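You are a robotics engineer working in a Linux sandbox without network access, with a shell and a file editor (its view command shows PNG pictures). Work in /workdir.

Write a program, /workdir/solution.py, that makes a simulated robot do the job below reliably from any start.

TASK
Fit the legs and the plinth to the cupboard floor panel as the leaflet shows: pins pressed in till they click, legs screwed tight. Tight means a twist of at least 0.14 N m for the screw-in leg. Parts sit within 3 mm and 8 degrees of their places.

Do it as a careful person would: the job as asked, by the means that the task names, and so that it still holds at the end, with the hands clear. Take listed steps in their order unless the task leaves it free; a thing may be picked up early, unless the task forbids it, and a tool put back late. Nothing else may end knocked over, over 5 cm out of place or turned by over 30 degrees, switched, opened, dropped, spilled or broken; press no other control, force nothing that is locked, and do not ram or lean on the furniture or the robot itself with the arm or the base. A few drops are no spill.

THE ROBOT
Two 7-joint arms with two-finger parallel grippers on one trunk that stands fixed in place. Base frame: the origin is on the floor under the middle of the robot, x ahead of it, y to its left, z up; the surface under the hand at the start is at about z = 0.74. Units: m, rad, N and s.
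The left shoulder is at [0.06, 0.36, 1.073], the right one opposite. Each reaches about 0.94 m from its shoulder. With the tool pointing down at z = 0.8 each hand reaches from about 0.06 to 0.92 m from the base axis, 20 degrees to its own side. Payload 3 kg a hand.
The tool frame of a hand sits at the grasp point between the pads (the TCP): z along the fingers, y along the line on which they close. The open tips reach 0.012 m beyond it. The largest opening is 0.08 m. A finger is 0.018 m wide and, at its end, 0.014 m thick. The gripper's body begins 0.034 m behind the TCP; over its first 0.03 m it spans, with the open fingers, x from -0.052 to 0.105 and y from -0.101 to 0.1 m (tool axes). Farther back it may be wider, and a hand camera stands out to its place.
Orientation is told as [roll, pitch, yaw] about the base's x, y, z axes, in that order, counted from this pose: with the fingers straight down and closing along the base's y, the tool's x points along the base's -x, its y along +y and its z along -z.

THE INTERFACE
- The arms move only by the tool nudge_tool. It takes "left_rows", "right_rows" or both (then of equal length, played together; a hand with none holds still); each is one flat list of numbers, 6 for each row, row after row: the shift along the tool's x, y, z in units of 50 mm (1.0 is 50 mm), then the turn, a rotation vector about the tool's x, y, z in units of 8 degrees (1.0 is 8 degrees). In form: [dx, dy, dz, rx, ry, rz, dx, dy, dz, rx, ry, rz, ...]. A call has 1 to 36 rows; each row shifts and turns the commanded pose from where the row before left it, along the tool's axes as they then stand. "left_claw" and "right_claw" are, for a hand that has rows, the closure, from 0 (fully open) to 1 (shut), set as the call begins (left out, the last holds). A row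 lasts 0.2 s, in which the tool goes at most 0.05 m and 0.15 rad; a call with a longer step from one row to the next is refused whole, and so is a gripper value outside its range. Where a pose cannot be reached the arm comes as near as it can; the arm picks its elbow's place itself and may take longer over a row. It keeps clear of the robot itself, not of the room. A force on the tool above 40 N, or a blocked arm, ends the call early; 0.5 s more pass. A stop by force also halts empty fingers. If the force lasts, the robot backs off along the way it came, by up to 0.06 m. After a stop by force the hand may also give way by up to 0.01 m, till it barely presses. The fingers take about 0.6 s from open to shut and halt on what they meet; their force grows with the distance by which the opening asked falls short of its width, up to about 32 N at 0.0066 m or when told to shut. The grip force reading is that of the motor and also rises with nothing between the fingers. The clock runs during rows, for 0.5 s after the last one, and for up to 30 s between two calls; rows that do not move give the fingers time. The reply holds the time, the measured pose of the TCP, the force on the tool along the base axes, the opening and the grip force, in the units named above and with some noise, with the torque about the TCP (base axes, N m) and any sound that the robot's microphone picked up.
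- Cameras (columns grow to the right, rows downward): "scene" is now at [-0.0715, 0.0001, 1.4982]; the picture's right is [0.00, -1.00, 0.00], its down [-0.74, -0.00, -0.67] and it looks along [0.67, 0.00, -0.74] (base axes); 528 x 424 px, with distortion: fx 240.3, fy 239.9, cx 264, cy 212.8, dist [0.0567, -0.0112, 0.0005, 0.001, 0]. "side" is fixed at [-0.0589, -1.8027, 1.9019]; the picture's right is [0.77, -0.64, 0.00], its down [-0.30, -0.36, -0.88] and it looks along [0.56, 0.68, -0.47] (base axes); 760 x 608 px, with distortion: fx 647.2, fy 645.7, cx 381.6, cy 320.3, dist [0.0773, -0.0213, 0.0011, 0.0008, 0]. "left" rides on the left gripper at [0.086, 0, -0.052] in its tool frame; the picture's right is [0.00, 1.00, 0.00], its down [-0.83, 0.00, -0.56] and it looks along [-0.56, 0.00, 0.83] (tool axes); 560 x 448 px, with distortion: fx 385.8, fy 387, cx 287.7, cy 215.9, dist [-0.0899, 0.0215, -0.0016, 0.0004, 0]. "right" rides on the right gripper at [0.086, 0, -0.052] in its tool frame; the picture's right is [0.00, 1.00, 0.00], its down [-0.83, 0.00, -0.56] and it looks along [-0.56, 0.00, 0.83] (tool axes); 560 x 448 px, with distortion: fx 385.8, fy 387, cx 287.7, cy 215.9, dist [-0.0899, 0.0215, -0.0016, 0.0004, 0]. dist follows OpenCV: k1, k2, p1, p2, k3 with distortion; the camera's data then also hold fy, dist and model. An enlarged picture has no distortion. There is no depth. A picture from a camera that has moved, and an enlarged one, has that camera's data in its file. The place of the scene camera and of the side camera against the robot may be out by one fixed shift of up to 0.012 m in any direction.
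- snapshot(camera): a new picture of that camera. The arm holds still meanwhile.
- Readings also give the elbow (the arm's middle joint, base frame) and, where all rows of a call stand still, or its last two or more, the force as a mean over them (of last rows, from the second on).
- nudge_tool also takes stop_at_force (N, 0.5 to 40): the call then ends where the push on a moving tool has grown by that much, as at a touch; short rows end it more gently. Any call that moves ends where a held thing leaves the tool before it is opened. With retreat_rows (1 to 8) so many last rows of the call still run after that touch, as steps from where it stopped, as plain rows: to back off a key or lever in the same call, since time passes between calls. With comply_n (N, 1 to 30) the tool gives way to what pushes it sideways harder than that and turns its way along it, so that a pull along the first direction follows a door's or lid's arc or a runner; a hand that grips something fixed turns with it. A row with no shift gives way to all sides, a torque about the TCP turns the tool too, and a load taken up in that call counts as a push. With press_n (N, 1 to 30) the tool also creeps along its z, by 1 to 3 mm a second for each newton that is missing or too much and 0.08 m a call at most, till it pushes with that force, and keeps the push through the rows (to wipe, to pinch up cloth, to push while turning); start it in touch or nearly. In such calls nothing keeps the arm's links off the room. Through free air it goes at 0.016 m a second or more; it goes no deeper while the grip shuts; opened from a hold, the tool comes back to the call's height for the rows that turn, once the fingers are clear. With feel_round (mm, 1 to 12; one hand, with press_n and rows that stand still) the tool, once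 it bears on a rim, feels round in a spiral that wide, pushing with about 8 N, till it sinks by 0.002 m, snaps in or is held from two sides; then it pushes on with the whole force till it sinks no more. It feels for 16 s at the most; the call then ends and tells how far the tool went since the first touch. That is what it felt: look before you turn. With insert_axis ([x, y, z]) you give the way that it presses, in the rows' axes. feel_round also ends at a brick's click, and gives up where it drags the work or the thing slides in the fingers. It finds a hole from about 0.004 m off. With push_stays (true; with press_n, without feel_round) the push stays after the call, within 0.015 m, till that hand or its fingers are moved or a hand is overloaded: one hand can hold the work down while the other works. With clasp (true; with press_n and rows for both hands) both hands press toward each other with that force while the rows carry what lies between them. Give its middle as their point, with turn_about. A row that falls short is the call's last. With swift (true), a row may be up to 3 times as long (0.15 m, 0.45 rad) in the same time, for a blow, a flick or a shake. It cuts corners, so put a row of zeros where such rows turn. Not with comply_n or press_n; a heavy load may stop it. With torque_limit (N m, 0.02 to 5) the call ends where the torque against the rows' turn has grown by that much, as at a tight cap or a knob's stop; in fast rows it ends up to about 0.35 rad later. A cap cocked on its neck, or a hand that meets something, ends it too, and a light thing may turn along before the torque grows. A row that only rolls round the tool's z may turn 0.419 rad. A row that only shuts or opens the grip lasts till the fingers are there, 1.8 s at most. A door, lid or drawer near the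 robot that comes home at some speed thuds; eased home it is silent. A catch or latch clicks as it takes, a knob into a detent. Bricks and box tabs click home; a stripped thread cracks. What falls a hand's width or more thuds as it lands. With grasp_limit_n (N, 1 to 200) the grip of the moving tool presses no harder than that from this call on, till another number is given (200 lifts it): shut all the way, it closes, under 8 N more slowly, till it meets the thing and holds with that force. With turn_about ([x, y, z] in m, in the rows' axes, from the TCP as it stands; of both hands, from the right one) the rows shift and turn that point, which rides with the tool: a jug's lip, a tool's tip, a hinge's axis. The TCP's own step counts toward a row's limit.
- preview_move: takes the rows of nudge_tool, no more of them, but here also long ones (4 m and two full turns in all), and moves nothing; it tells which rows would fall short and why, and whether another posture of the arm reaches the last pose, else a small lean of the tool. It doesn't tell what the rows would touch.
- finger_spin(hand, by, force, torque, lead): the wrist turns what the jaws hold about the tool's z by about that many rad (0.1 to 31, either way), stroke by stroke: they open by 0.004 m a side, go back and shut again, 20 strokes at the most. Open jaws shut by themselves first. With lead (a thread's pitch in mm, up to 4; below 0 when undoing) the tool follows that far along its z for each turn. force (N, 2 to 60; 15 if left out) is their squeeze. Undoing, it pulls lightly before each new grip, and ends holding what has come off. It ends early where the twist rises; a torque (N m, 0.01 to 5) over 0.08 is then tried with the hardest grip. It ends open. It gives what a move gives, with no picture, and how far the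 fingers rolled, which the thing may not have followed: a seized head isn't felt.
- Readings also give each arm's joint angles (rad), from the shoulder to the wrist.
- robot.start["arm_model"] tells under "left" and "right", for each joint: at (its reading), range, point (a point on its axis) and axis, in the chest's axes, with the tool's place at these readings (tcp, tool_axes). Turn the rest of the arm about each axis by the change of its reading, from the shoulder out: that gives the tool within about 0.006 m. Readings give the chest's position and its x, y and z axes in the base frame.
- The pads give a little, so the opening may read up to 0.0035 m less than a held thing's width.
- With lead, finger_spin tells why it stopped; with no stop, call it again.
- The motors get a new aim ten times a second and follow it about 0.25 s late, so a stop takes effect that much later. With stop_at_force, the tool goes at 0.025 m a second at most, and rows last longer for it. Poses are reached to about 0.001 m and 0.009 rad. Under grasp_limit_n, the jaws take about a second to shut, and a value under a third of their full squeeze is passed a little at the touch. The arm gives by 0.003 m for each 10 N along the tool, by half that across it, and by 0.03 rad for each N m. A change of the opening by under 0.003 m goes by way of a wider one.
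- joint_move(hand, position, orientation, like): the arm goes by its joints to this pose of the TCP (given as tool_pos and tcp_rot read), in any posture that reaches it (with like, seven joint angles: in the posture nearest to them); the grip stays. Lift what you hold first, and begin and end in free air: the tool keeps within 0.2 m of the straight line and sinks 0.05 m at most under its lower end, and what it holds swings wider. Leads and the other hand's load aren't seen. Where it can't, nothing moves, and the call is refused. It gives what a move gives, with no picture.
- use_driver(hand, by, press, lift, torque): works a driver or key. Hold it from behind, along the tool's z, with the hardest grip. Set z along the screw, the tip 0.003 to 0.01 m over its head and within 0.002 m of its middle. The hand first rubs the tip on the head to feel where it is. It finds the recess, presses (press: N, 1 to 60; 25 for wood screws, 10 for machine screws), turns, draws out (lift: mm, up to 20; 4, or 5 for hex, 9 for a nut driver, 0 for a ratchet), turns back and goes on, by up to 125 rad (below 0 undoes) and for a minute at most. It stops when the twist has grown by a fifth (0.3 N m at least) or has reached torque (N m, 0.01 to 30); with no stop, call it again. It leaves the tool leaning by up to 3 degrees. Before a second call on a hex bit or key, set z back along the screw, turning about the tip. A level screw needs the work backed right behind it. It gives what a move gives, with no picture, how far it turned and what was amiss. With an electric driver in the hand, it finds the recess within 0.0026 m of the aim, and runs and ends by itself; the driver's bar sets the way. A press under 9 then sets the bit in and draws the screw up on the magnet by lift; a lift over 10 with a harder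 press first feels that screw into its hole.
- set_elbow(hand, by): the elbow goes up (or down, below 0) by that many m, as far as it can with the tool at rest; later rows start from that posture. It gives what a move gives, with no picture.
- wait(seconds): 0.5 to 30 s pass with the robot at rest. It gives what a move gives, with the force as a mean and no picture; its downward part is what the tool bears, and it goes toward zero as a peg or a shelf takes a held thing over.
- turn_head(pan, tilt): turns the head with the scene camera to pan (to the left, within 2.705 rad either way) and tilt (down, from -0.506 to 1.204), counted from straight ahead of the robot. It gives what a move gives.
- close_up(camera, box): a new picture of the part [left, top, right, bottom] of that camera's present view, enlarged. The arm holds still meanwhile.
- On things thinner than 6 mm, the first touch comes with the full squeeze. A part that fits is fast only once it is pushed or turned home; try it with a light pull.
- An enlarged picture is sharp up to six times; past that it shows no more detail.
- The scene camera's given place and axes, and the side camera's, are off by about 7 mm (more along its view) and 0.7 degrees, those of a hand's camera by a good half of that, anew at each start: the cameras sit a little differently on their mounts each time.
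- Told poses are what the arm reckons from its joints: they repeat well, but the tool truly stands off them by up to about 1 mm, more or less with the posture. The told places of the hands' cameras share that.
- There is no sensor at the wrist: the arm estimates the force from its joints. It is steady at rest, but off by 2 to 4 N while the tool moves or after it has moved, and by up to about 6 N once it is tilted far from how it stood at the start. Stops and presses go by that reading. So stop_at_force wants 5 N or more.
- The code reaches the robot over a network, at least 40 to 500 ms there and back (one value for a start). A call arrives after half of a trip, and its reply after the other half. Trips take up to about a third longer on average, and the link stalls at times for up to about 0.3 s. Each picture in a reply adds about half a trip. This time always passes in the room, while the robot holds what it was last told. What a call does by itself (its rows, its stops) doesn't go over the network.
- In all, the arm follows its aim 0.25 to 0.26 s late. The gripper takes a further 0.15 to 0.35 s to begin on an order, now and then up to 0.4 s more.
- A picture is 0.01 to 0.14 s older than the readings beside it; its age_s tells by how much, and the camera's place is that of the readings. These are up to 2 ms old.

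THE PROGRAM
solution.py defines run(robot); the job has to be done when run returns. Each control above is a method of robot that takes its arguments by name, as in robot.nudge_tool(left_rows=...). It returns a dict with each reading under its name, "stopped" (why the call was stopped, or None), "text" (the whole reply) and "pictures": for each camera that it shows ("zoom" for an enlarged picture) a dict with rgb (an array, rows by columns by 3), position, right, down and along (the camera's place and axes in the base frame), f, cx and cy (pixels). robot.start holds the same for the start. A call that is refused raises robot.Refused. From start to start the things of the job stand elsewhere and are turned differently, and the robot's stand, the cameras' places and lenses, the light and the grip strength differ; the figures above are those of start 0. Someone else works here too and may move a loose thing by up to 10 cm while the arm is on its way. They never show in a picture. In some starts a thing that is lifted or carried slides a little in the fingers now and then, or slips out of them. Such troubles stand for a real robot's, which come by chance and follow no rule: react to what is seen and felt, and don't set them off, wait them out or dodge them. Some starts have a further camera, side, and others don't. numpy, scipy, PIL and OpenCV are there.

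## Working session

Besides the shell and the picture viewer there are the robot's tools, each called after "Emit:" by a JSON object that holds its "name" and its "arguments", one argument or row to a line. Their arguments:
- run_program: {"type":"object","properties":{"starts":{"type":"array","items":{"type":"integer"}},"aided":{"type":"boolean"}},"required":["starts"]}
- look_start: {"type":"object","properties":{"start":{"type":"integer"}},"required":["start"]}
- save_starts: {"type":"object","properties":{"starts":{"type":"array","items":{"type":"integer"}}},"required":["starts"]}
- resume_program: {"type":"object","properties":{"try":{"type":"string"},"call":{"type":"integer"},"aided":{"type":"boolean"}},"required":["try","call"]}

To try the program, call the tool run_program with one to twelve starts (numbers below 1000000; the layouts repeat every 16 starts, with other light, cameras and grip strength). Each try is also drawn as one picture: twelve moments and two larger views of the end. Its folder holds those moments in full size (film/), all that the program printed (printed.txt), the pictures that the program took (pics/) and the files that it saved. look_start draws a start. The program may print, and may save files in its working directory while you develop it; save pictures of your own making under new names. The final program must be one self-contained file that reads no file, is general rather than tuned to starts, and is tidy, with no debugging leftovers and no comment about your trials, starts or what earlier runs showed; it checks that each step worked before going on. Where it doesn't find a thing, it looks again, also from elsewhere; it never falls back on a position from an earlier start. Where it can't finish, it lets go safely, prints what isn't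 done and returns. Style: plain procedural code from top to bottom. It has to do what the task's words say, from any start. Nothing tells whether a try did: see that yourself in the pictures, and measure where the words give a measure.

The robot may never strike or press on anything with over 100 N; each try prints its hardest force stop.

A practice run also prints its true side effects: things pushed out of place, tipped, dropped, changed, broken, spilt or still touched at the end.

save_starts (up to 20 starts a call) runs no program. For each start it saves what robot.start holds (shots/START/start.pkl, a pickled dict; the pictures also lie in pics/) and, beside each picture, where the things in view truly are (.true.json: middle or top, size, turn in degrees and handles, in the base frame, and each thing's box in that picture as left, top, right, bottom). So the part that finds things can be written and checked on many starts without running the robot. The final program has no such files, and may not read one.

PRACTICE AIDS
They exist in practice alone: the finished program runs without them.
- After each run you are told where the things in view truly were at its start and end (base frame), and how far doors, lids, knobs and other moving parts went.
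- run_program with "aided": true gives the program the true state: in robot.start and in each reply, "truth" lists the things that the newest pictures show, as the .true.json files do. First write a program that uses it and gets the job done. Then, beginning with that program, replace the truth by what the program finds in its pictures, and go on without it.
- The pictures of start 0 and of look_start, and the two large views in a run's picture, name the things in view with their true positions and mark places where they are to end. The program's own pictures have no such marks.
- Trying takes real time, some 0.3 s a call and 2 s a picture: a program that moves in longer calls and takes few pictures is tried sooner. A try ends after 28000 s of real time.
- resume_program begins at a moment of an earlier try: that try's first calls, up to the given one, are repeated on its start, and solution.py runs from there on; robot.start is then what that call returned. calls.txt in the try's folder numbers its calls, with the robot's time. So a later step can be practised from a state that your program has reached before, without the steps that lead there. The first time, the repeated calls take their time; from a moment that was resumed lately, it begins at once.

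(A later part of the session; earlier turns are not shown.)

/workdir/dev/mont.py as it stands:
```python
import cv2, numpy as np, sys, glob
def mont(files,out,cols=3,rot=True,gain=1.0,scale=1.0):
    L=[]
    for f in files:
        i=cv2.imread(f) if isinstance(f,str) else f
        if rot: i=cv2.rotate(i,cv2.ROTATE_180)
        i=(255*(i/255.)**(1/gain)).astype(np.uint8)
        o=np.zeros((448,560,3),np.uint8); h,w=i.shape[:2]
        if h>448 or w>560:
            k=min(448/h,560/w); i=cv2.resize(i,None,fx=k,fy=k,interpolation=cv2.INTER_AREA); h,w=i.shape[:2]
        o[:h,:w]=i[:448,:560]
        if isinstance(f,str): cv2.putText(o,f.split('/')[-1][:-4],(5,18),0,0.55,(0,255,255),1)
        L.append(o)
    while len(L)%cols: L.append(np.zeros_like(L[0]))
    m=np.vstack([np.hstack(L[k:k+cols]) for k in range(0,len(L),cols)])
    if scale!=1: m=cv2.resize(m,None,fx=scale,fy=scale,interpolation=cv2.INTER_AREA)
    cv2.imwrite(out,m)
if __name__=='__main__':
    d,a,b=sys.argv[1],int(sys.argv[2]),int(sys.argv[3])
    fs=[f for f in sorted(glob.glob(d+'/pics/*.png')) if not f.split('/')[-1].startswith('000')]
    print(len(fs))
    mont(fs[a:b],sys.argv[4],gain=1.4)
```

```bash
cd /workdir; cat src/a_head.py src/b_shape.py src/c_arm.py
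```

```text
"""Fit sockets, pins, ring clips, legs and the plinth to the cupboard floor panel, in the leaflet's order."""
from types import SimpleNamespace as Record

import cv2
import numpy as np
from scipy import ndimage
from scipy.spatial.transform import Rotation

MM = 0.001
DEG = np.pi / 180
HANDS = ("left", "right")
UP = np.array([0.0, 0.0, 1.0])


# ---------------------------------------------------------------- poses (4 x 4 matrices)

def pose(place=(0, 0, 0), axes=None):
    T = np.eye(4)
    T[:3, 3] = place
    if axes is not None:
        T[:3, :3] = axes
    return T


def turn(axis, angle):
    """A pose that turns about the x (0), y (1) or z (2) axis."""
    T = np.eye(4)
    i, j = (axis + 1) % 3, (axis + 2) % 3
    T[i, i] = T[j, j] = np.cos(angle)
    T[j, i] = np.sin(angle)
    T[i, j] = -T[j, i]
    return T


def step_pose(d):
    """The pose of a small step: three shifts and a rotation vector."""
    return pose(d[:3], cv2.Rodrigues(np.array(d[3:6], float))[0])


def pose_step(T):
    return np.r_[T[:3, 3], Rotation.from_matrix(T[:3, :3]).as_rotvec()]


def inverse(T):
    return pose(-T[:3, 3] @ T[:3, :3], T[:3, :3].T)


def carry(T, points):
    return np.asarray(points) @ T[:3, :3].T + T[:3, 3]


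def shifted(T, by):
    return pose(T[:3, 3] + by, T[:3, :3])


def unit(v):
    return v / np.maximum(np.linalg.norm(v, axis=-1, keepdims=True), 1e-12)


def angle_between(a, b):
    return float(np.arccos(np.clip(unit(a) @ unit(b), -1, 1)))


def wrapped(angle):
    return (angle + np.pi) % (2 * np.pi) - np.pi


def heading(T):
    return float(np.arctan2(T[1, 0], T[0, 0]))


# ---------------------------------------------------------------- shapes, built of rods and blocks (given in mm)

def rod(radius, z0, z1, x=0.0, y=0.0, top_radius=None):
    r1 = radius if top_radius is None else top_radius
    r = max(radius, r1)
    return Record(round=True, r0=radius * MM, r1=r1 * MM, axis=np.array([x, y]) * MM,
                  lo=np.array([x - r, y - r, z0]) * MM, hi=np.array([x + r, y + r, z1]) * MM)


def block(x0, x1, y0, y1, z0, z1):
    return Record(round=False, lo=np.array([x0, y0, z0]) * MM, hi=np.array([x1, y1, z1]) * MM)


def solid_gap(s, p):
    """How far the points lie outside one rod or block (below 0: inside), never overrated."""
    if not s.round:
        return np.maximum(s.lo - p, p - s.hi).max(axis=-1)
    z = p[..., 2]
    radius = s.r0 + (s.r1 - s.r0) * np.clip((z - s.lo[2]) / (s.hi[2] - s.lo[2]), 0, 1)
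    aside = np.hypot(p[..., 0] - s.axis[0], p[..., 1] - s.axis[1]) - radius
    return np.maximum(aside, np.maximum(s.lo[2] - z, z - s.hi[2]))


def shape_gap(shape, p):
    gap = np.min([solid_gap(s, p) for s in shape.solids], axis=0)
    for c in shape.cuts:
        gap = np.maximum(gap, -solid_gap(c, p))
    return gap


def spread(a, b, spacing):
    n = max(int(round((b - a) / spacing)), 1)
    return a + (np.arange(n) + 0.5) * (b - a) / n


def solid_edges(s, spacing):
    """Points on the edges of one rod or block, and the edges' directions."""
    points, ways = [], []
    if s.round:
        for r, z in ((s.r0, s.lo[2]), (s.r1, s.hi[2])):
            a = spread(0, 2 * np.pi, min(spacing / r, 0.3))
            points.append(np.c_[s.axis[0] + r * np.cos(a), s.axis[1] + r * np.sin(a), 0 * a + z])
            ways.append(np.c_[-np.sin(a), np.cos(a), 0 * a])
    else:
        for k in range(3):
            along = spread(s.lo[k], s.hi[k], spacing)
            for u in (s.lo, s.hi):
                for v in (s.lo, s.hi):
                    p = np.zeros((len(along), 3))
                    p[:, k], p[:, (k + 1) % 3], p[:, (k + 2) % 3] = along, u[(k + 1) % 3], v[(k + 2) % 3]
                    points.append(p)
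                    ways.append(np.tile(np.eye(3)[k], (len(along), 1)))
    return np.vstack(points), np.vstack(ways)


def solid_skin(s, spacing):
    """Points all over the surface of one rod or block."""
    ticks = [np.linspace(a, b, int(np.ceil((b - a) / spacing)) + 1) for a, b in zip(s.lo, s.hi)]
    if s.round:
        rings = [(s.r0 + (s.r1 - s.r0) * (z - s.lo[2]) / (s.hi[2] - s.lo[2]), z) for z in ticks[2]]
        rings += [(r, z) for rim, z in (rings[0], rings[-1]) for r in np.arange(spacing / 3, rim, spacing)]
        circles = [(r, z, spread(0, 2 * np.pi, spacing / r)) for r, z in rings]
        return np.vstack([np.c_[s.axis[0] + r * np.cos(a), s.axis[1] + r * np.sin(a), 0 * a + z]
                          for r, z, a in circles])
    faces = [[t[[0, -1]] if i == k else t for i, t in enumerate(ticks)] for k in range(3)]
    return np.vstack([np.stack(np.meshgrid(*face), -1).reshape(-1, 3) for face in faces])


def make_shape(solids, cuts=(), edge_spacing=2.0, skin_spacing=1.5):
    """A shape with its true edges (creases of the whole body) and a cloud of surface points."""
    through = [Record(**{**vars(c), "lo": c.lo - 0.2 * MM * UP, "hi": c.hi + 0.2 * MM * UP}) for c in cuts]
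    shape = Record(solids=list(solids), cuts=through, spacing=edge_spacing * MM)
    every = list(solids) + list(cuts)
    points, ways = (np.vstack(a) for a in zip(*[solid_edges(s, shape.spacing) for s in every]))
    across = unit(np.cross(ways, [0.37, 0.55, 0.75]))
    a = spread(0, 2 * np.pi, np.pi / 16)[:, None, None]
    ring = points + 0.25 * MM * (np.cos(a) * across + np.sin(a) * np.cross(ways, across))
    filled = (shape_gap(shape, ring) < 0).mean(axis=0)
    crease = (abs(filled - 0.5) > 0.08) & (filled > 0.1) & (filled < 0.9)
    shape.edges, shape.ways, shape.convex = points[crease], ways[crease], filled[crease] < 0.5
    skin = np.vstack([solid_skin(s, skin_spacing * MM) for s in every])
    shape.skin = skin[abs(shape_gap(shape, skin)) < 0.05 * MM]
    shape.lo, shape.hi = shape.skin.min(axis=0), shape.skin.max(axis=0)
    shape.middle = (shape.lo + shape.hi) / 2
    shape.radius = np.linalg.norm(shape.skin - shape.middle, axis=1).max()
    return shape


def ray_span(s, start, way):
    """Where rays enter and leave one rod or block."""
    way = np.where(abs(way) < 1e-9, 1e-9, way)
    a, b = (s.lo - start) / way, (s.hi - start) / way
    enter, leave = np.minimum(a, b).max(axis=1), np.maximum(a, b).min(axis=1)
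    if s.round:
        off, flat = start[:, :2] - s.axis, way[:, :2]
        square, mixed = (flat ** 2).sum(axis=1), (off * flat).sum(axis=1)
        root = np.sqrt(np.maximum(mixed ** 2 - square * ((off ** 2).sum(axis=1) - min(s.r0, s.r1) ** 2), 0))
        enter, leave = np.maximum(enter, (-mixed - root) / square), np.minimum(leave, (root - mixed) / square)
    return enter, leave


def hidden_by(shape, points, eye, least=0.6 * MM):
    """Which points the shape hides from the eye; all in the shape's frame."""
    reach = np.linalg.norm(eye - points, axis=1)
    way = (eye - points) / reach[:, None]
    cuts = [ray_span(c, points, way) for c in shape.cuts]
    hidden = np.zeros(len(points), bool)
    for s in shape.solids:
        enter, leave = ray_span(s, points, way)
        enter, leave = np.maximum(enter, 0), np.minimum(leave, reach)
        through = leave - enter
        for a, b in cuts:
            through -= np.maximum(np.minimum(leave, b) - np.maximum(enter, a), 0)
        hidden |= through > least
    return hidden


def visible_edges(shape, eye):
    """The creases and the rods' outlines that an eye sees: points and directions, in the shape's frame."""
    points, ways = [shape.edges], [shape.ways]
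    for s in shape.solids:
        if s.round and s.hi[2] - s.lo[2] > 3 * MM:
            off, slope = eye[:2] - s.axis, (s.r1 - s.r0) / (s.hi[2] - s.lo[2])
            cosine = (s.r0 + slope * (eye[2] - s.lo[2])) / max(np.hypot(*off), 1e-9)
            if abs(cosine) < 0.95:
                z = spread(s.lo[2], s.hi[2], shape.spacing / 2)
                r = s.r0 + slope * (z - s.lo[2])
                for a in np.arctan2(off[1], off[0]) + np.array([-1, 1]) * np.arccos(cosine):
                    p = np.c_[s.axis[0] + r * np.cos(a), s.axis[1] + r * np.sin(a), z]
                    p = p[abs(shape_gap(shape, p)) < 0.05 * MM]
                    points.append(p)
                    ways.append(np.tile(unit(np.array([slope * np.cos(a), slope * np.sin(a), 1])), (len(p), 1)))
    points, ways = np.vstack(points), np.vstack(ways)
    seen = ~hidden_by(shape, points, eye) & (abs((unit(eye - points) * ways).sum(axis=1)) < 0.95)
    return points[seen], ways[seen]


# ---------------------------------------------------------------- the arms: reach, paths and calls

DOWNWARD = turn(1, np.pi)


def told_tool(reply, hand):
    axes = Rotation.from_euler("xyz", reply[hand + "_tcp_rot"]).as_matrix() @ DOWNWARD[:3, :3]
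    return pose(reply[hand + "_tool_pos"], axes)


def told_camera(picture):
    u, _, vt = np.linalg.svd(np.c_[picture["right"], picture["down"], picture["along"]])
    return pose(picture["position"], u @ vt)


def make_arm(robot, hand):
    start, model = robot.start, robot.start["arm_model"][hand]
    chest = pose(start["chest position"], np.array(start["chest axes"]).T)
    tool = told_tool(start, hand)
    return Record(robot=robot, hand=hand, tool=tool, aim=tool, joints=np.array(start[hand + "_joint angles"]),
                  opening=start[hand + "_opening"], force=np.zeros(3), held=None,
                  lens=inverse(tool) @ told_camera(start["pictures"][hand]), picture=start["pictures"][hand],
                  mount=np.eye(4), bench=np.eye(4), white=np.zeros(3),
                  at=np.array(model["at"]), limits=np.array(model["range"]),
                  points=carry(chest, model["point"]), axes=unit(np.array(model["axis"]) @ chest[:3, :3].T),
                  tool_at=chest @ pose(model["tcp"], np.array(model["tool_axes"]).T))


def forward(arm, joints):
    """For many sets of joint angles: the tool's poses, and each joint's place and axis."""
    n = len(joints)
    R, p = np.tile(np.eye(3), (n, 1, 1)), np.zeros((n, 3))
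    places, axes = np.zeros((n, 7, 3)), np.zeros((n, 7, 3))
    for i in range(7):
        places[:, i], axes[:, i] = R @ arm.points[i] + p, R @ arm.axes[i]
        K = np.cross(np.eye(3), arm.axes[i])
        angle = (joints[:, i] - arm.at[i])[:, None, None]
        R = R @ (np.eye(3) + np.sin(angle) * K + (1 - np.cos(angle)) * (K @ K))
        p = places[:, i] - R @ arm.points[i]
    tools = np.tile(np.eye(4), (n, 1, 1))
    tools[:, :3, :3], tools[:, :3, 3] = R @ arm.tool_at[:3, :3], R @ arm.tool_at[:3, 3] + p
    return tools, places, axes


def lean_and_yaw(tools):
    """Split orientations into a yaw of the downward tool and the lean (a rotation vector) that follows it."""
    z = tools[..., :3, 2]
    lean = unit(np.cross(-UP, z)) * np.arccos(np.clip(-z[..., 2:], -1, 1))
    x = Rotation.from_rotvec(-lean).apply(np.array(tools[..., :3, 0]))
    return lean, np.arctan2(-x[..., 1], -x[..., 0])


def bearing(arm, tools):
    """The direction from the shoulder to the wrist."""
    wrist = tools[..., :3, 3] - 0.2 * tools[..., :3, 2] - arm.points[0]
    return np.arctan2(wrist[..., 1], wrist[..., 0])


def solve_joints(arm, tools):
    """Joint angles (elbow up) for many tool poses, and how easy each is: below 0 it is out of reach."""
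    low, high = arm.limits.T
    swing = bearing(arm, tools) - bearing(arm, arm.tool_at)
    roll = lean_and_yaw(tools)[1] - lean_and_yaw(arm.tool_at)[1] - swing
    joints = np.tile(arm.at, (len(tools), 1))
    joints[:, 0] += np.sign(arm.axes[0, 2]) * swing
    middle = (low[6] + high[6]) / 2
    joints[:, 6] = middle + wrapped(joints[:, 6] + np.sign(arm.axes[6, 2]) * roll - middle)
    give = np.array([1, 1, 0.25, 1, 1, 1, 1])
    for _ in range(22):
        now, places, axes = forward(arm, joints)
        error = np.c_[tools[:, :3, 3] - now[:, :3, 3],
                      0.3 * Rotation.from_matrix(tools[:, :3, :3] @ now[:, :3, :3].transpose(0, 2, 1)).as_rotvec()]
        J = np.concatenate([np.cross(axes, now[:, None, :3, 3] - places), 0.3 * axes], axis=2) * give[:, None]
        change = give * (J @ np.linalg.solve(J.transpose(0, 2, 1) @ J + 2e-4 * np.eye(6), error[..., None]))[..., 0]
        joints = joints + change / np.maximum(abs(change).max(axis=1, keepdims=True) / 0.4, 1)
        joints[:, 3] = np.clip(joints[:, 3], 0.55, high[3] + 0.2)
    ease = np.minimum(joints - low, high - joints).min(axis=1) - 0.12
    ease = np.minimum(ease, joints[:, 3] - 0.72)
    return joints, np.where(np.linalg.norm(error, axis=1) < 1 * MM, ease, -1.0)


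def reach_path(arm, stops, step=0.045):
    """Tool poses from the present aim through the stops, rolling the way that the wrist's range allows."""
    tools = np.array([arm.aim] + list(stops))
    leans, yaws = lean_and_yaw(tools)
    rolls = np.r_[arm.joints[6], solve_joints(arm, tools[1:])[0][:, 6]] * np.sign(arm.axes[6, 2])
    path = []
    for i in range(len(stops)):
        yaw = wrapped(yaws[i + 1] - yaws[i])
        if abs(yaw) > 0.5:
            expected = rolls[i + 1] - rolls[i] + bearing(arm, tools[i + 1]) - bearing(arm, tools[i])
            yaw = expected + wrapped(yaw - expected)
        shift, lean = tools[i + 1, :3, 3] - tools[i, :3, 3], leans[i + 1] - leans[i]
        count = int(max(np.linalg.norm(shift) / step, (abs(yaw) + np.linalg.norm(lean)) / 0.14)) + 1
        for s in np.arange(1, count + 1) / count:
            path.append(step_pose(np.r_[tools[i, :3, 3] + s * shift, leans[i] + s * lean])
                        @ turn(2, yaws[i] + s * yaw) @ DOWNWARD)
    return path


def as_rows(start, path):
    steps = [pose_step(inverse(a) @ b) for a, b in zip([start] + path, path)]
    return [float(x) for d in steps for x in np.r_[d[:3] / 0.05, d[3:] / (8 * DEG)]]


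def take_readings(arm, reply):
    arm.tool, arm.joints = told_tool(reply, arm.hand), np.array(reply[arm.hand + "_joint angles"])
    arm.opening, arm.force = reply[arm.hand + "_opening"], np.array(reply[arm.hand + "_wrist_force"])
    return reply


def pose_gap(a, b):
    """The distance and the angle between two poses."""
    d = pose_step(inverse(a) @ b)
    return np.linalg.norm(d[:3]), np.linalg.norm(d[3:])


def follow(arm, path, claw=None, **options):
    """Send the tool along a path (told base frame) and keep track of the pose that the robot is left aiming at."""
    if claw is not None:
        options[arm.hand + "_claw"] = float(np.clip(claw, 0, 1))
    for k in range(0, len(path), 36):
        part = path[k:k + 36]
        reply = take_readings(arm, arm.robot.nudge_tool(**{arm.hand + "_rows": as_rows(arm.aim, part)}, **options))
        if "now the measured one" in reply["text"]:
            arm.aim = arm.tool
        elif reply["stopped"]:
            way = unit(part[-1][:3, 3] - arm.aim[:3, 3])
            nearest = min([arm.aim] + part, key=lambda T: pose_gap(T, arm.tool)[0])
            arm.aim = shifted(nearest, way * (way @ (arm.tool[:3, 3] - nearest[:3, 3])))
        else:
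            arm.aim = part[-1]
            continue
        break
    return reply
```

```bash
cd /workdir; cat src/d_edge.py src/e_parts.py src/f_view.py
```

```text
# ---------------------------------------------------------------- fitting a shape to the edges in pictures

def to_pixels(view, q):
    """Pixels of points that are given in the camera's frame."""
    return view.f * q[..., :2] / np.maximum(q[..., 2:], 0.01) + view.centre


def project(view, points):
    return to_pixels(view, carry(inverse(view.camera), points))


def in_frame(view, uv, border=2):
    rows, columns = view.rgb.shape[:2]
    return (uv[..., 0] > border) & (uv[..., 0] < columns - 1 - border) & \
           (uv[..., 1] > border) & (uv[..., 1] < rows - 1 - border)


def sample(image, uv):
    uv = uv.astype(np.float32)
    return cv2.remap(image, uv[..., 0], uv[..., 1], cv2.INTER_LINEAR, borderMode=cv2.BORDER_REPLICATE)


def match_edges(shape, T, view, reach, screens):
    """For each edge point that the view should show, the three best steps in colour across the edge."""
    seen_as = inverse(view.camera) @ T
    points, ways = visible_edges(shape, inverse(seen_as)[:3, 3])
    keep = in_frame(view, to_pixels(view, carry(seen_as, points)), 4)
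    for screen, at in list(screens) + [(view.fingers, view.tool)]:
        local = inverse(at)
        keep &= ~hidden_by(screen, carry(local @ T, points), carry(local, view.camera[:3, 3]))
    if keep.sum() < 6:
        return None
    points, ways = points[keep], ways[keep]
    q = carry(seen_as, points)
    uv = to_pixels(view, q)
    along = unit(to_pixels(view, carry(seen_as, points + 0.1 * MM * ways)) - uv)
    normal = np.c_[-along[:, 1], along[:, 0]]
    pixel = float(np.median(q[:, 2])) / view.f
    pitch = max(reach / pixel / 14, 0.7)
    count = max(int(reach / pixel / pitch), 3) + 2
    offsets = np.arange(-count, count + 1) * pitch
    line = uv[:, None] + offsets[None, :, None] * normal[:, None]
    breadth = min(0.6 * MM / pixel, 4.0)
    profile = np.mean([sample(view.tones, line + k * breadth * along[:, None]) for k in (-1, -0.5, 0, 0.5, 1)], axis=0)
    change = np.linalg.norm(profile[:, 2:] - profile[:, :-2], axis=2) + 1e-3
    contrast = change / (profile[:, 1:-1].mean(axis=2) + 25)
    before, here, after = change[:, :-2], change[:, 1:-1], change[:, 2:]
    peaks = np.where((here >= before) & (here > after), contrast[:, 1:-1], 0)
    best = np.argsort(-peaks, axis=1)[:, :3]
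    a, b, c, height = (np.take_along_axis(m, best, axis=1) for m in (before, here, after, peaks))
    where = offsets[2:-2][best] + pitch * np.clip(0.5 * (a - c) / np.minimum(a - 2 * b + c, -1e-9), -0.5, 0.5)
    floor = 2.5 * np.percentile(contrast, 30) + 0.01
    strength = np.clip(height / floor - 0.8, 0, None)
    return Record(view=view, points=points, normal=normal, pixel=pixel, strength=strength / (1 + strength),
                  target=(uv * normal).sum(axis=1)[:, None] + where)


def edge_terms(match, T, width):
    """Weights, misfits (pixels) and their slopes for a step of the thing and for a step of the camera."""
    view = match.view
    seen_as = inverse(view.camera) @ T
    q = carry(seen_as, match.points)
    misfit = (to_pixels(view, q) * match.normal).sum(axis=1)[:, None] - match.target
    scale = max(width / match.pixel, 0.7)
    belief = match.strength * np.exp(-0.5 * (misfit / scale) ** 2)
    total = belief.sum(axis=1)
    weight = total / (total + 0.15) * match.strength.max(axis=1) / (1 + (0.15 * MM / match.pixel) ** 2)
    slope = view.f / q[:, 2:] * np.c_[match.normal, -(match.normal * q[:, :2]).sum(axis=1) / q[:, 2]]
    own = slope @ seen_as[:3, :3]
    return Record(weight=weight, misfit=(belief * misfit).sum(axis=1) / (total + 1e-12), support=belief.max(axis=1),
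                  by_thing=np.c_[own, np.cross(match.points, own)], by_camera=-np.c_[slope, np.cross(q, slope)])


def fit_pose(shape, T, views, reaches=(4, 2.5, 1.5, 1, 0.7), screens=(), sure=None):
    """Move the pose till the shape's edges lie on those in the views. Gives the pose and the share of edges met.

    reaches: how far (mm) each round looks for edges. screens: shapes that may stand in front.
    sure: the spread (m, rad) of the given pose along its six ways, where something is known about it.
    """
    given, matches = T, []
    stiffness = np.zeros(6) if sure is None else 4 / np.asarray(sure) ** 2
    damping = 1 / np.r_[[10 * MM] * 3, [0.3] * 3] ** 2
    for reach in reaches:
        matches = [m for m in (match_edges(shape, T, v, reach * MM, screens) for v in views) if m]
        if not matches:
            return T, 0.0
        for width in (0.6, 0.45, 0.3):
            normal, right = np.diag(stiffness + damping), stiffness * pose_step(inverse(given) @ T)
            for t in (edge_terms(m, T, width * reach * MM) for m in matches):
                normal += t.by_thing.T * t.weight @ t.by_thing
                right += t.by_thing.T * t.weight @ t.misfit
            T = T @ step_pose(-np.linalg.solve(normal, right))
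    support = np.concatenate([edge_terms(m, T, 0.4 * MM).support for m in matches])
    return T, float(np.minimum(support / 0.5, 1).mean())


# ---------------------------------------------------------------- the parts, the hand and the bench
# The bench frame lies on the panel's top, in the middle of its holes: x away from the robot, y to its left.

SOCKET_HOLES = [(x, y) for x in (61.4, -61.4) for y in (104.7, -104.7)]
TAB_REACH = 36.9
PANEL_HOLES = [rod(r, -18, 0, x - np.sign(x) * inward, y) for x, y in SOCKET_HOLES
               for r, inward in ((7.5, 0), (3.9, TAB_REACH))]
PANEL = make_shape([block(-136.5, 103.5, -150, 150, -18, 0)], PANEL_HOLES, edge_spacing=6, skin_spacing=20)


def finger_blocks(opening):
    """Both fingers in the tool's frame."""
    o = opening / 2 / MM
    return [block(-x, x, *sorted((side * o, side * (o + thick))), z0, z1) for side in (1, -1)
            for x, thick, z0, z1 in ((10, 16, -9, 13), (11, 27, -40, -9))]


# ---------------------------------------------------------------- pictures, the panel and the cameras' true places

def make_view(arm, picture):
    view = Record(arm=arm, rgb=picture["rgb"], f=picture["f"], centre=np.array([picture["cx"], picture["cy"]]),
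                  tones=cv2.GaussianBlur(picture["rgb"].astype(np.float32), (0, 0), 0.8), told=told_camera(picture),
                  fingers=Record(solids=finger_blocks(arm.opening), cuts=[]))
    place_view(view)
    return view


def place_view(view):
    """Set the poses of the view's camera and hand in the bench frame."""
    told = inverse(view.arm.bench) @ view.told
    view.camera, view.tool = told @ view.arm.mount, told @ inverse(view.arm.lens)


def white_mask(view):
    """The bright colourless surfaces of a picture."""
    least, most = view.tones.min(axis=2), view.tones.max(axis=2)
    pale = cv2.GaussianBlur(np.clip(least - 1.5 * (most - least), 0, None), (0, 0), 1)
    mask = (pale > 0.5 * np.percentile(pale, 92)).astype(np.float32)
    return cv2.morphologyEx(mask, cv2.MORPH_OPEN, np.ones((7, 7)))


def locate_panel(view, height):
    """The panel's rough pose in a view from above, and how well it fits (1 at best)."""
    cell = 3 * MM
    ticks = np.arange(-110, 111) * cell
    plain = np.stack(np.meshgrid(ticks, ticks, [0.0], indexing="ij"), -1)[:, :, 0]
    corner = np.r_[view.camera[:2, 3], height]
    uv = project(view, plain + corner)
    seen = np.where(in_frame(view, uv), 2 * sample(white_mask(view), uv) - 1, 0).astype(np.float32)
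    patch = plain[35:-35, 35:-35]
    best = (0, None)
    for yaw in np.arange(-40, 41, 2) * DEG:
        flat = carry(turn(2, -yaw), patch)[..., :2]
        gap = np.maximum(PANEL.lo[:2] - flat, flat - PANEL.hi[:2]).max(axis=-1)
        pattern = np.where(gap < 0, 1.0, -1.0) * (gap < 18 * MM) * np.where(gap > -18 * MM, 1, 0.2)
        score = cv2.filter2D(seen, -1, pattern / abs(pattern).sum(), borderType=cv2.BORDER_CONSTANT)
        at = np.unravel_index(score.argmax(), score.shape)
        if score[at] > best[0]:
            best = (float(score[at]), pose(plain[at] + corner) @ turn(2, yaw))
    return best[::-1]


def calibrate(arm, views):
    """Fit the panel's pose and the camera's place on its mount to views of the panel. Gives the share of edges met."""
    outline, face = make_shape(PANEL.solids, edge_spacing=4, skin_spacing=20), Record(**vars(PANEL))
    for shape in (outline, face):
        shape.edges, shape.ways = (a[shape.edges[:, 2] > -0.1 * MM] for a in (shape.edges, shape.ways))
    masks = [Record(**{**vars(v), "tones": cv2.blur(np.dstack([200 * white_mask(v)] * 3), (3, 3))}) for v in views]
    stiffness = np.r_[np.zeros(6), 4 / np.array([4 * MM] * 3 + [0.008] * 3) ** 2]
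    for reach in (30, 20, 14, 10, 7, 5, 3, 2, 1.5, 1.5):
        shape, shown = (outline, masks) if reach > 2 else (face, views)
        matches = [m for m in (match_edges(shape, np.eye(4), v, reach * MM, []) for v in shown) if m]
        for width in (0.6, 0.45, 0.3):
            normal, right = np.diag(stiffness + 100.0), stiffness * np.r_[np.zeros(6), pose_step(arm.mount)]
            terms = [edge_terms(m, np.eye(4), width * reach * MM) for m in matches]
            for t in terms:
                slopes = np.c_[t.by_thing, t.by_camera]
                normal += slopes.T * t.weight @ slopes
                right += slopes.T * t.weight @ t.misfit
            change = -np.linalg.solve(normal, right)
            arm.bench, arm.mount = arm.bench @ step_pose(change[:6]), arm.mount @ step_pose(change[6:])
            for v in views + masks:
                place_view(v)
    return float(np.minimum(np.concatenate([t.support for t in terms]) / 0.5, 1).mean()) if matches else 0.0
```

```bash
cd /workdir; cat dev/common.py dev/survey.py dev/y_base.py dev/lay.py
```

```text
import sys,pickle,glob,json,time,os
import numpy as np, cv2
np.set_printoptions(precision=4,suppress=True,linewidth=200)
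sys.path.insert(0,'/workdir/dev')
from mont import mont
def load(names=None):
    g={}
    fs=sorted(glob.glob('/workdir/src/*.py')) if names is None else [f'/workdir/src/{n}.py' for n in names]
    src=''.join(open(f).read() for f in fs)
    open('/tmp/sol_all.py','w').write(src)
    exec(compile(src,'/tmp/sol_all.py','exec'),g)
    return g
SURVEYS=list(range(14))
def survey(g,s,cal=True):
    """arms and views of a recorded survey"""
    d=pickle.load(open(glob.glob(f'/workdir/runs/00[89]_start{s}/survey.pkl')[0],'rb'))
    st=pickle.load(open(f'/workdir/shots/{s}/start.pkl','rb'))
    arms={h:g['make_arm'](g['Record'](start=st),h) for h in ('left','right')}
    if cal:
        c=pickle.load(open('/workdir/dev/cals.pkl','rb'))[s]
        for h in arms:
            for k,v in c[h].items(): setattr(arms[h],k,v)
    views=[]
    for e in d['log']:
        v=g['make_view'](arms[e['hand']],e['pic']);v.tag=e['tag'];v.truth=e['truth'];views.append(v)
    return arms,views
def overlay(g,v,items,k=1,gain=1.3):
    im=(255*(v.rgb[...,::-1]/255.)**(1/gain)).astype(np.uint8)
    im=cv2.resize(im,None,fx=k,fy=k,interpolation=cv2.INTER_CUBIC)
    for n,(shape,T) in enumerate(items):
        p,w=g['visible_edges'](shape,(g['inverse'](T)@v.camera)[:3,3])
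        uv=(g['project'](v,g['carry'](T,p))+0.5)*k-0.5
        for u in uv:
            if 0<=u[0]<im.shape[1]-1 and 0<=u[1]<im.shape[0]-1: im[int(round(u[1])),int(round(u[0]))]=[(0,0,255),(0,255,255),(255,0,255),(255,255,0)][n%4]
    return im
def dims(g,build,p,cases,steps=(2,1,0.5,0.25),free=None,spacing=4):
    """coordinate search on the gradient across the edges; cases: (view,T)"""
    def score(p):
        sh=g['make_shape'](*build(*p),edge_spacing=spacing,skin_spacing=50);tot=0;n=0
        for v,T in cases:
            pts,w=g['visible_edges'](sh,(g['inverse'](T)@v.camera)[:3,3])
            if not len(pts): continue
            uv=g['project'](v,g['carry'](T,pts));al=g['unit'](g['project'](v,g['carry'](T,pts+1e-4*w))-uv);nr=np.c_[-al[:,1],al[:,0]]
            ok=g['in_frame'](v,uv)
            if ok.sum()==0: continue
            d=np.linalg.norm(g['sample'](v.tones,(uv+nr*0.8)[None])-g['sample'](v.tones,(uv-nr*0.8)[None]),axis=-1)[0]
            tot+=np.sqrt(d[ok]).sum();n+=ok.sum()
        return tot/max(n,1)
    p=np.array(p,float);best=score(p)
    for st in steps:
        for rep in range(3):
            ch=False
            for i in (free if free is not None else range(len(p))):
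                for sg in (1,-1):
                    while True:
                        q=p.copy();q[i]+=sg*st;sc=score(q)
                        if sc>best: best,p,ch=sc,q,True
                        else: break
            if not ch: break
    return p,best
import pickle,time
PANELS={0:(747,30),1:(797,-20),2:(747,30),3:(797,-20),4:(747,-70),5:(797,30),6:(747,130),7:(747,-20),8:(697,-70),9:(797,130),10:(797,-20),11:(747,130),12:(847,30),13:(747,-70),14:(747,30),15:(747,-20)}
def which(robot):
    for s in range(16):
        st=pickle.load(open(f'/workdir/shots/{s}/start.pkl','rb'))
        if np.allclose(st['left_tool_pos'],robot.start['left_tool_pos'],atol=0.002) and np.allclose(st['right_tool_pos'],robot.start['right_tool_pos'],atol=0.002): return s
def view_tool(arm,target,distance,yaw,lean):
    T=turn(2,yaw)@turn(1,0.594-lean)@DOWNWARD
    c=T@arm.lens
    return shifted(T,np.array(target)-distance*c[:3,2]-c[:3,3])
def run(robot):
    s=which(robot);P=np.array([PANELS[s][0]*MM-0.155,PANELS[s][1]*MM,0.758]);log=[];t0=time.time()
    arms=[make_arm(robot,h) for h in HANDS]
    def park(a): follow(a,reach_path(a,[pose([0.35,0.42 if a.hand=='left' else -0.42,1.05])@DOWNWARD]))
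    def look(a,target,d,yaw,lean,tag):
        c=[(abs(dy)+2*abs(dl),view_tool(a,target,d,yaw+dy,lean+dl)) for dy in np.arange(-12,12)*15*DEG for dl in (0,-0.15,0.15,0.3)]
        c.sort(key=lambda k:k[0]);e=solve_joints(a,np.array([k[1] for k in c]))[1]
        i=int(np.argmax(e>0.15));T=c[i][1]
        r=follow(a,reach_path(a,[T]),claw=0)
        z=robot.close_up(camera=a.hand,box=[0,0,560,448]);p=z['pictures']['zoom']
        log.append(dict(tag=tag,hand=a.hand,pic=p,tool=a.tool,truth=z.get('truth')))
        if r['stopped'] or pose_gap(T,a.tool)[0]>0.003 or c[i][0]>0: print(s,a.hand,tag,round(c[i][0],2),np.round(pose_gap(T,a.tool),4),r['stopped'])
    park(arms[1])
    for a,sg in zip(arms,(1,-1)):
        look(a,[0.6,sg*0.06,0.758],0.42,-sg*100*DEG,0,'over')
        for k,y in enumerate((-160,-90,0,90) if sg>0 else (90,0,-90,-160)): look(a,P,0.31,y*DEG,0.594,'cal%d'%y)
        if sg>0: look(a,P+[-0.13,0,0],0.33,0,0,'near')
        else: look(a,P+[0.2,0,0],0.33,-160*DEG,0,'far')
        look(a,P+[0.15,sg*0.27,0],0.35,-130*DEG,0,'farside')
        look(a,P+[-0.09,sg*0.27,0],0.35,-50*DEG,0,'nearside')
        park(a)
    pickle.dump(dict(start=s,log=log),open('survey.pkl','wb'));print('took',time.time()-t0,log[0]['pic']['rgb'].shape,log[0]['pic']['f'])
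import pickle,time
LOG=[];OUT=open('out.txt','w')
np.set_printoptions(precision=3,suppress=True,linewidth=200)
def say(*a): print(*a,file=OUT,flush=True)
SOCKET=make_shape([rod(27.8,0,4.3),rod(19,4.3,32),rod(19,32,33,top_radius=18),rod(7,-12,0),block(20,46.6,-10.8,10.8,0,4.3),block(17,25.6,-4.5,4.5,1,15.4)],[rod(13.5,8,33),rod(4.5,0,4.3,37)])
CLIP=make_shape([rod(23.7,0,13.2),block(-46,-21,-8.9,8.9,0,13.2)],[rod(19.65,0,13.2),rod(4.25,0,13.2,-38),block(15,30,-5.1,5.1,0,13.2)])
PIN=make_shape([rod(6.95,0,11.6),rod(3.8,-16,0)],edge_spacing=1)
LEG=make_shape([rod(27.1,56,66.5),rod(15.9,2,56),rod(17.3,0,2),rod(10.5,-21.5,0)],[rod(19.5,66,66.5)])
def arms_for(robot,s):
    st=pickle.load(open(f'/workdir/shots/{s}/start.pkl','rb'));c=pickle.load(open('/workdir/dev/cals.pkl','rb'))[s]
    A=[make_arm(Record(start=st),h) for h in HANDS];r=robot.wait(seconds=0.5)
    for a in A:
        a.robot=robot;a.bench,a.mount=c[a.hand]['bench'],c[a.hand]['mount'];take_readings(a,r);a.aim=a.tool
    return A
def at(arm): return inverse(arm.bench)@arm.tool
def aimed(arm): return inverse(arm.bench)@arm.aim
def zoom(arm,t,size,tag=''):
    q=carry(inverse(at(arm)@arm.lens@arm.mount),t);P=arm.picture
    uv=cv2.projectPoints(q[None],np.zeros(3),np.zeros(3),np.array([[P['f'],0,P['cx']],[0,P['fy'],P['cy']],[0,0,1]]),P['dist'])[0].ravel()
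    w=min(P['f']*size/q[2]/2,279)
    u=np.clip(uv[0],w,560-w);v=np.clip(uv[1],w*.8,448-w*.8)
    r=arm.robot.close_up(camera=arm.hand,box=[float(u-w),float(v-w*.8),float(u+w),float(v+w*.8)])
    p=r['pictures']['zoom'];LOG.append((tag,arm.hand,p,arm.opening,r.get('truth')));pickle.dump(LOG,open('log.pkl','wb'))
    v=make_view(arm,p);v.truth=r.get('truth');return v
def brief(arm,r,tag=''):
    h=arm.hand
    odd=[l[:260] for l in r['text'].split('\n') if not l.startswith(('left_','right_','chest','head','time','left j','right j','truth'))]
    say(tag,h[0],np.round(at(arm)[:3,3]*1000,1),'F',r[h+'_wrist_force'],'o',r[h+'_opening'],r[h+'_finger_force'],'t',r['time'],odd or '')
    return r
def go(arm,T,step=0.045,quiet=False,**kw):
    r=follow(arm,reach_path(arm,[arm.bench@T],step),**kw)
    return r if quiet and not r['stopped'] else brief(arm,r,'go err %s'%np.round((at(arm)[:3,3]-T[:3,3])*1000,1))
def stay(arm,n=3,**kw): return brief(arm,follow(arm,[arm.aim]*n,**kw),'stay')
def down(p,yaw=0,pitch=0): return pose(p)@turn(2,yaw)@turn(1,pitch)@DOWNWARD
def park(a): follow(a,reach_path(a,[pose([0.35,0.42 if a.hand=='left' else -0.42,1.05])@DOWNWARD]))
def tr(v,name,c):
    c=carry(v.arm.bench,c)
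    say('   truth',[(t['centre'],t['yaw'],t['tilt']) for t in v.truth or [] if name in t['name'] and np.hypot(t['centre'][0]-c[0],t['centre'][1]-c[1])<0.03])
def pick(arm,shape,T,z,yaw,op,size=0.1):
    go(arm,down(T[:3,3]+[0,0,0.13],yaw),claw=0,quiet=True)
    v=zoom(arm,T[:3,3],size,'pre');T,q=fit_pose(shape,T,[v],sure=[.01,.01,.002,.05,.05,.3])
    g=down(carry(T,[0,0,z]),yaw)
    go(arm,shifted(g,[0,0,0.04]),claw=1-op/0.08,quiet=True)
    v2=zoom(arm,T[:3,3],size,'pre2');T2,q2=fit_pose(shape,T,[v,v2],sure=[.01,.01,.002,.05,.05,.3]);say('pre',pose_step(T)*1000,round(q,2),pose_step(inverse(T)@T2)*1000,round(q2,2));T=T2
    g=down(carry(T,[0,0,z]),yaw)
    go(arm,g,step=0.01)
    G0=inverse(at(arm))@T
    stay(arm,1,claw=1);G=inverse(at(arm))@T
    go(arm,shifted(g,[0,0,0.11]),step=0.02,quiet=True)
    G2=inhand(arm,shape,G,size)
    return G,G2
def inhand(arm,shape,G,size,screens=()):
    v=zoom(arm,carry(at(arm)@G,shape.middle),size,'held');T,q=fit_pose(shape,v.tool@G,[v],screens=screens,sure=[.002]*3+[.03]*3)
    G2=inverse(v.tool)@T;say('held: was',np.round(G[:3,3]*1000,1),'now',np.round(G2[:3,3]*1000,1),'turn',np.round(pose_step(inverse(G)@G2)[3:]*1000),round(q,2));return G2
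def unload(arm):
    for i in range(3):
        f=arm.force[2]
        if f<4: break
        go(arm,shifted(aimed(arm),[0,0,(f-2)/1850]))
def sock(L,c,yaw,hole,flip,gy):
    a=(yaw+90)*DEG
    T=inverse(L.bench)@pose(np.array([c[0],c[1],c[2]-0.0225+0.012+0.001])-0.0095*np.array([np.cos(a),np.sin(a),0]))@turn(2,a)
    G0,G=pick(L,SOCKET,T,0.026,gy,0.055)
    goal=pose(hole)@turn(2,flip)
    go(L,shifted(goal,[0,0,0.1])@inverse(G),quiet=True)
    go(L,shifted(goal,[0,0,0.016])@inverse(G),step=0.02)
    go(L,shifted(goal,[0,0,-0.004])@inverse(G),step=0.004,stop_at_force=8)
    say('socket over goal',(inverse(goal)@at(L)@G)[:3,3]*1000)
    go(L,shifted(goal,[0,0,-0.008])@inverse(G),step=0.004)
    say('socket over goal',(inverse(goal)@at(L)@G)[:3,3]*1000)
    unload(L)
    stay(L,1,claw=0.3)
    go(L,shifted(aimed(L),[0,0,0.07]),claw=0.3)
    v=zoom(L,goal[:3,3],0.12,'placed');T,q=fit_pose(SOCKET,goal,[v]);say('placed',pose_step(inverse(goal)@T)*1000,q);tr(v,'socket',goal[:3,3])
    go(L,shifted(aimed(L),[0,0,0.07]),quiet=True)
    return T
def pinit(R,c,hole,gy,ty,miss=(0,0)):
    G0,G=pick(R,PIN,inverse(R.bench)@pose([c[0],c[1],0.756]),0.011,gy,0.035,0.06)
    G=G0.copy();G[1,3]=0
    goal=pose(np.array(hole)+[miss[0]*MM,miss[1]*MM,0])
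    def tool(dz):
        t=down([0,0,0],ty)
        return shifted(t,goal[:3,3]+[0,0,dz]-(t@G)[:3,3])
    over=lambda:say('pin over goal',(inverse(pose(hole))@at(R)@G)[:3,3]*1000)
    go(R,tool(0.13),quiet=True);go(R,tool(0.021),step=0.02)
    zoom(R,goal[:3,3]+[0,0,0.01],0.07,'over hole')
    go(R,tool(-0.002),step=0.004,stop_at_force=6);over()
    zoom(R,goal[:3,3]+[0,0,0.01],0.07,'touch')
    stay(R,3,press_n=15,feel_round=4);over()
    stay(R,3,press_n=28);over()
    v=zoom(R,goal[:3,3],0.07,'pressed');tr(v,'pin',goal[:3,3])
    unload(R)
    stay(R,1,claw=0.6)
    go(R,shifted(aimed(R),[0,0,0.05]));R.aim=R.tool
    v=zoom(R,goal[:3,3],0.08,'placed');tr(v,'pin',goal[:3,3])
    go(R,shifted(aimed(R),[0,0,0.1]),quiet=True)
from common import *
for s in range(16):
    things={}
    for f in glob.glob(f'/workdir/shots/{s}/pics/*.true.json'):
        d=json.load(open(f))
        d=d if isinstance(d,list) else d.get('things',d)
        for t in d:
            things[(t['name'],tuple(t['centre']))]=t
    print('START',s,len(things))
    by={}
    for (n,c),t in sorted(things.items()):
        by.setdefault(n,[]).append('(%.0f,%.0f,%.0f y%s t%s)'%(c[0]*1000,c[1]*1000,c[2]*1000,t.get('yaw'),t.get('tilt')))
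    for n,v in by.items(): print('  ',n[:22],' '.join(v))
```

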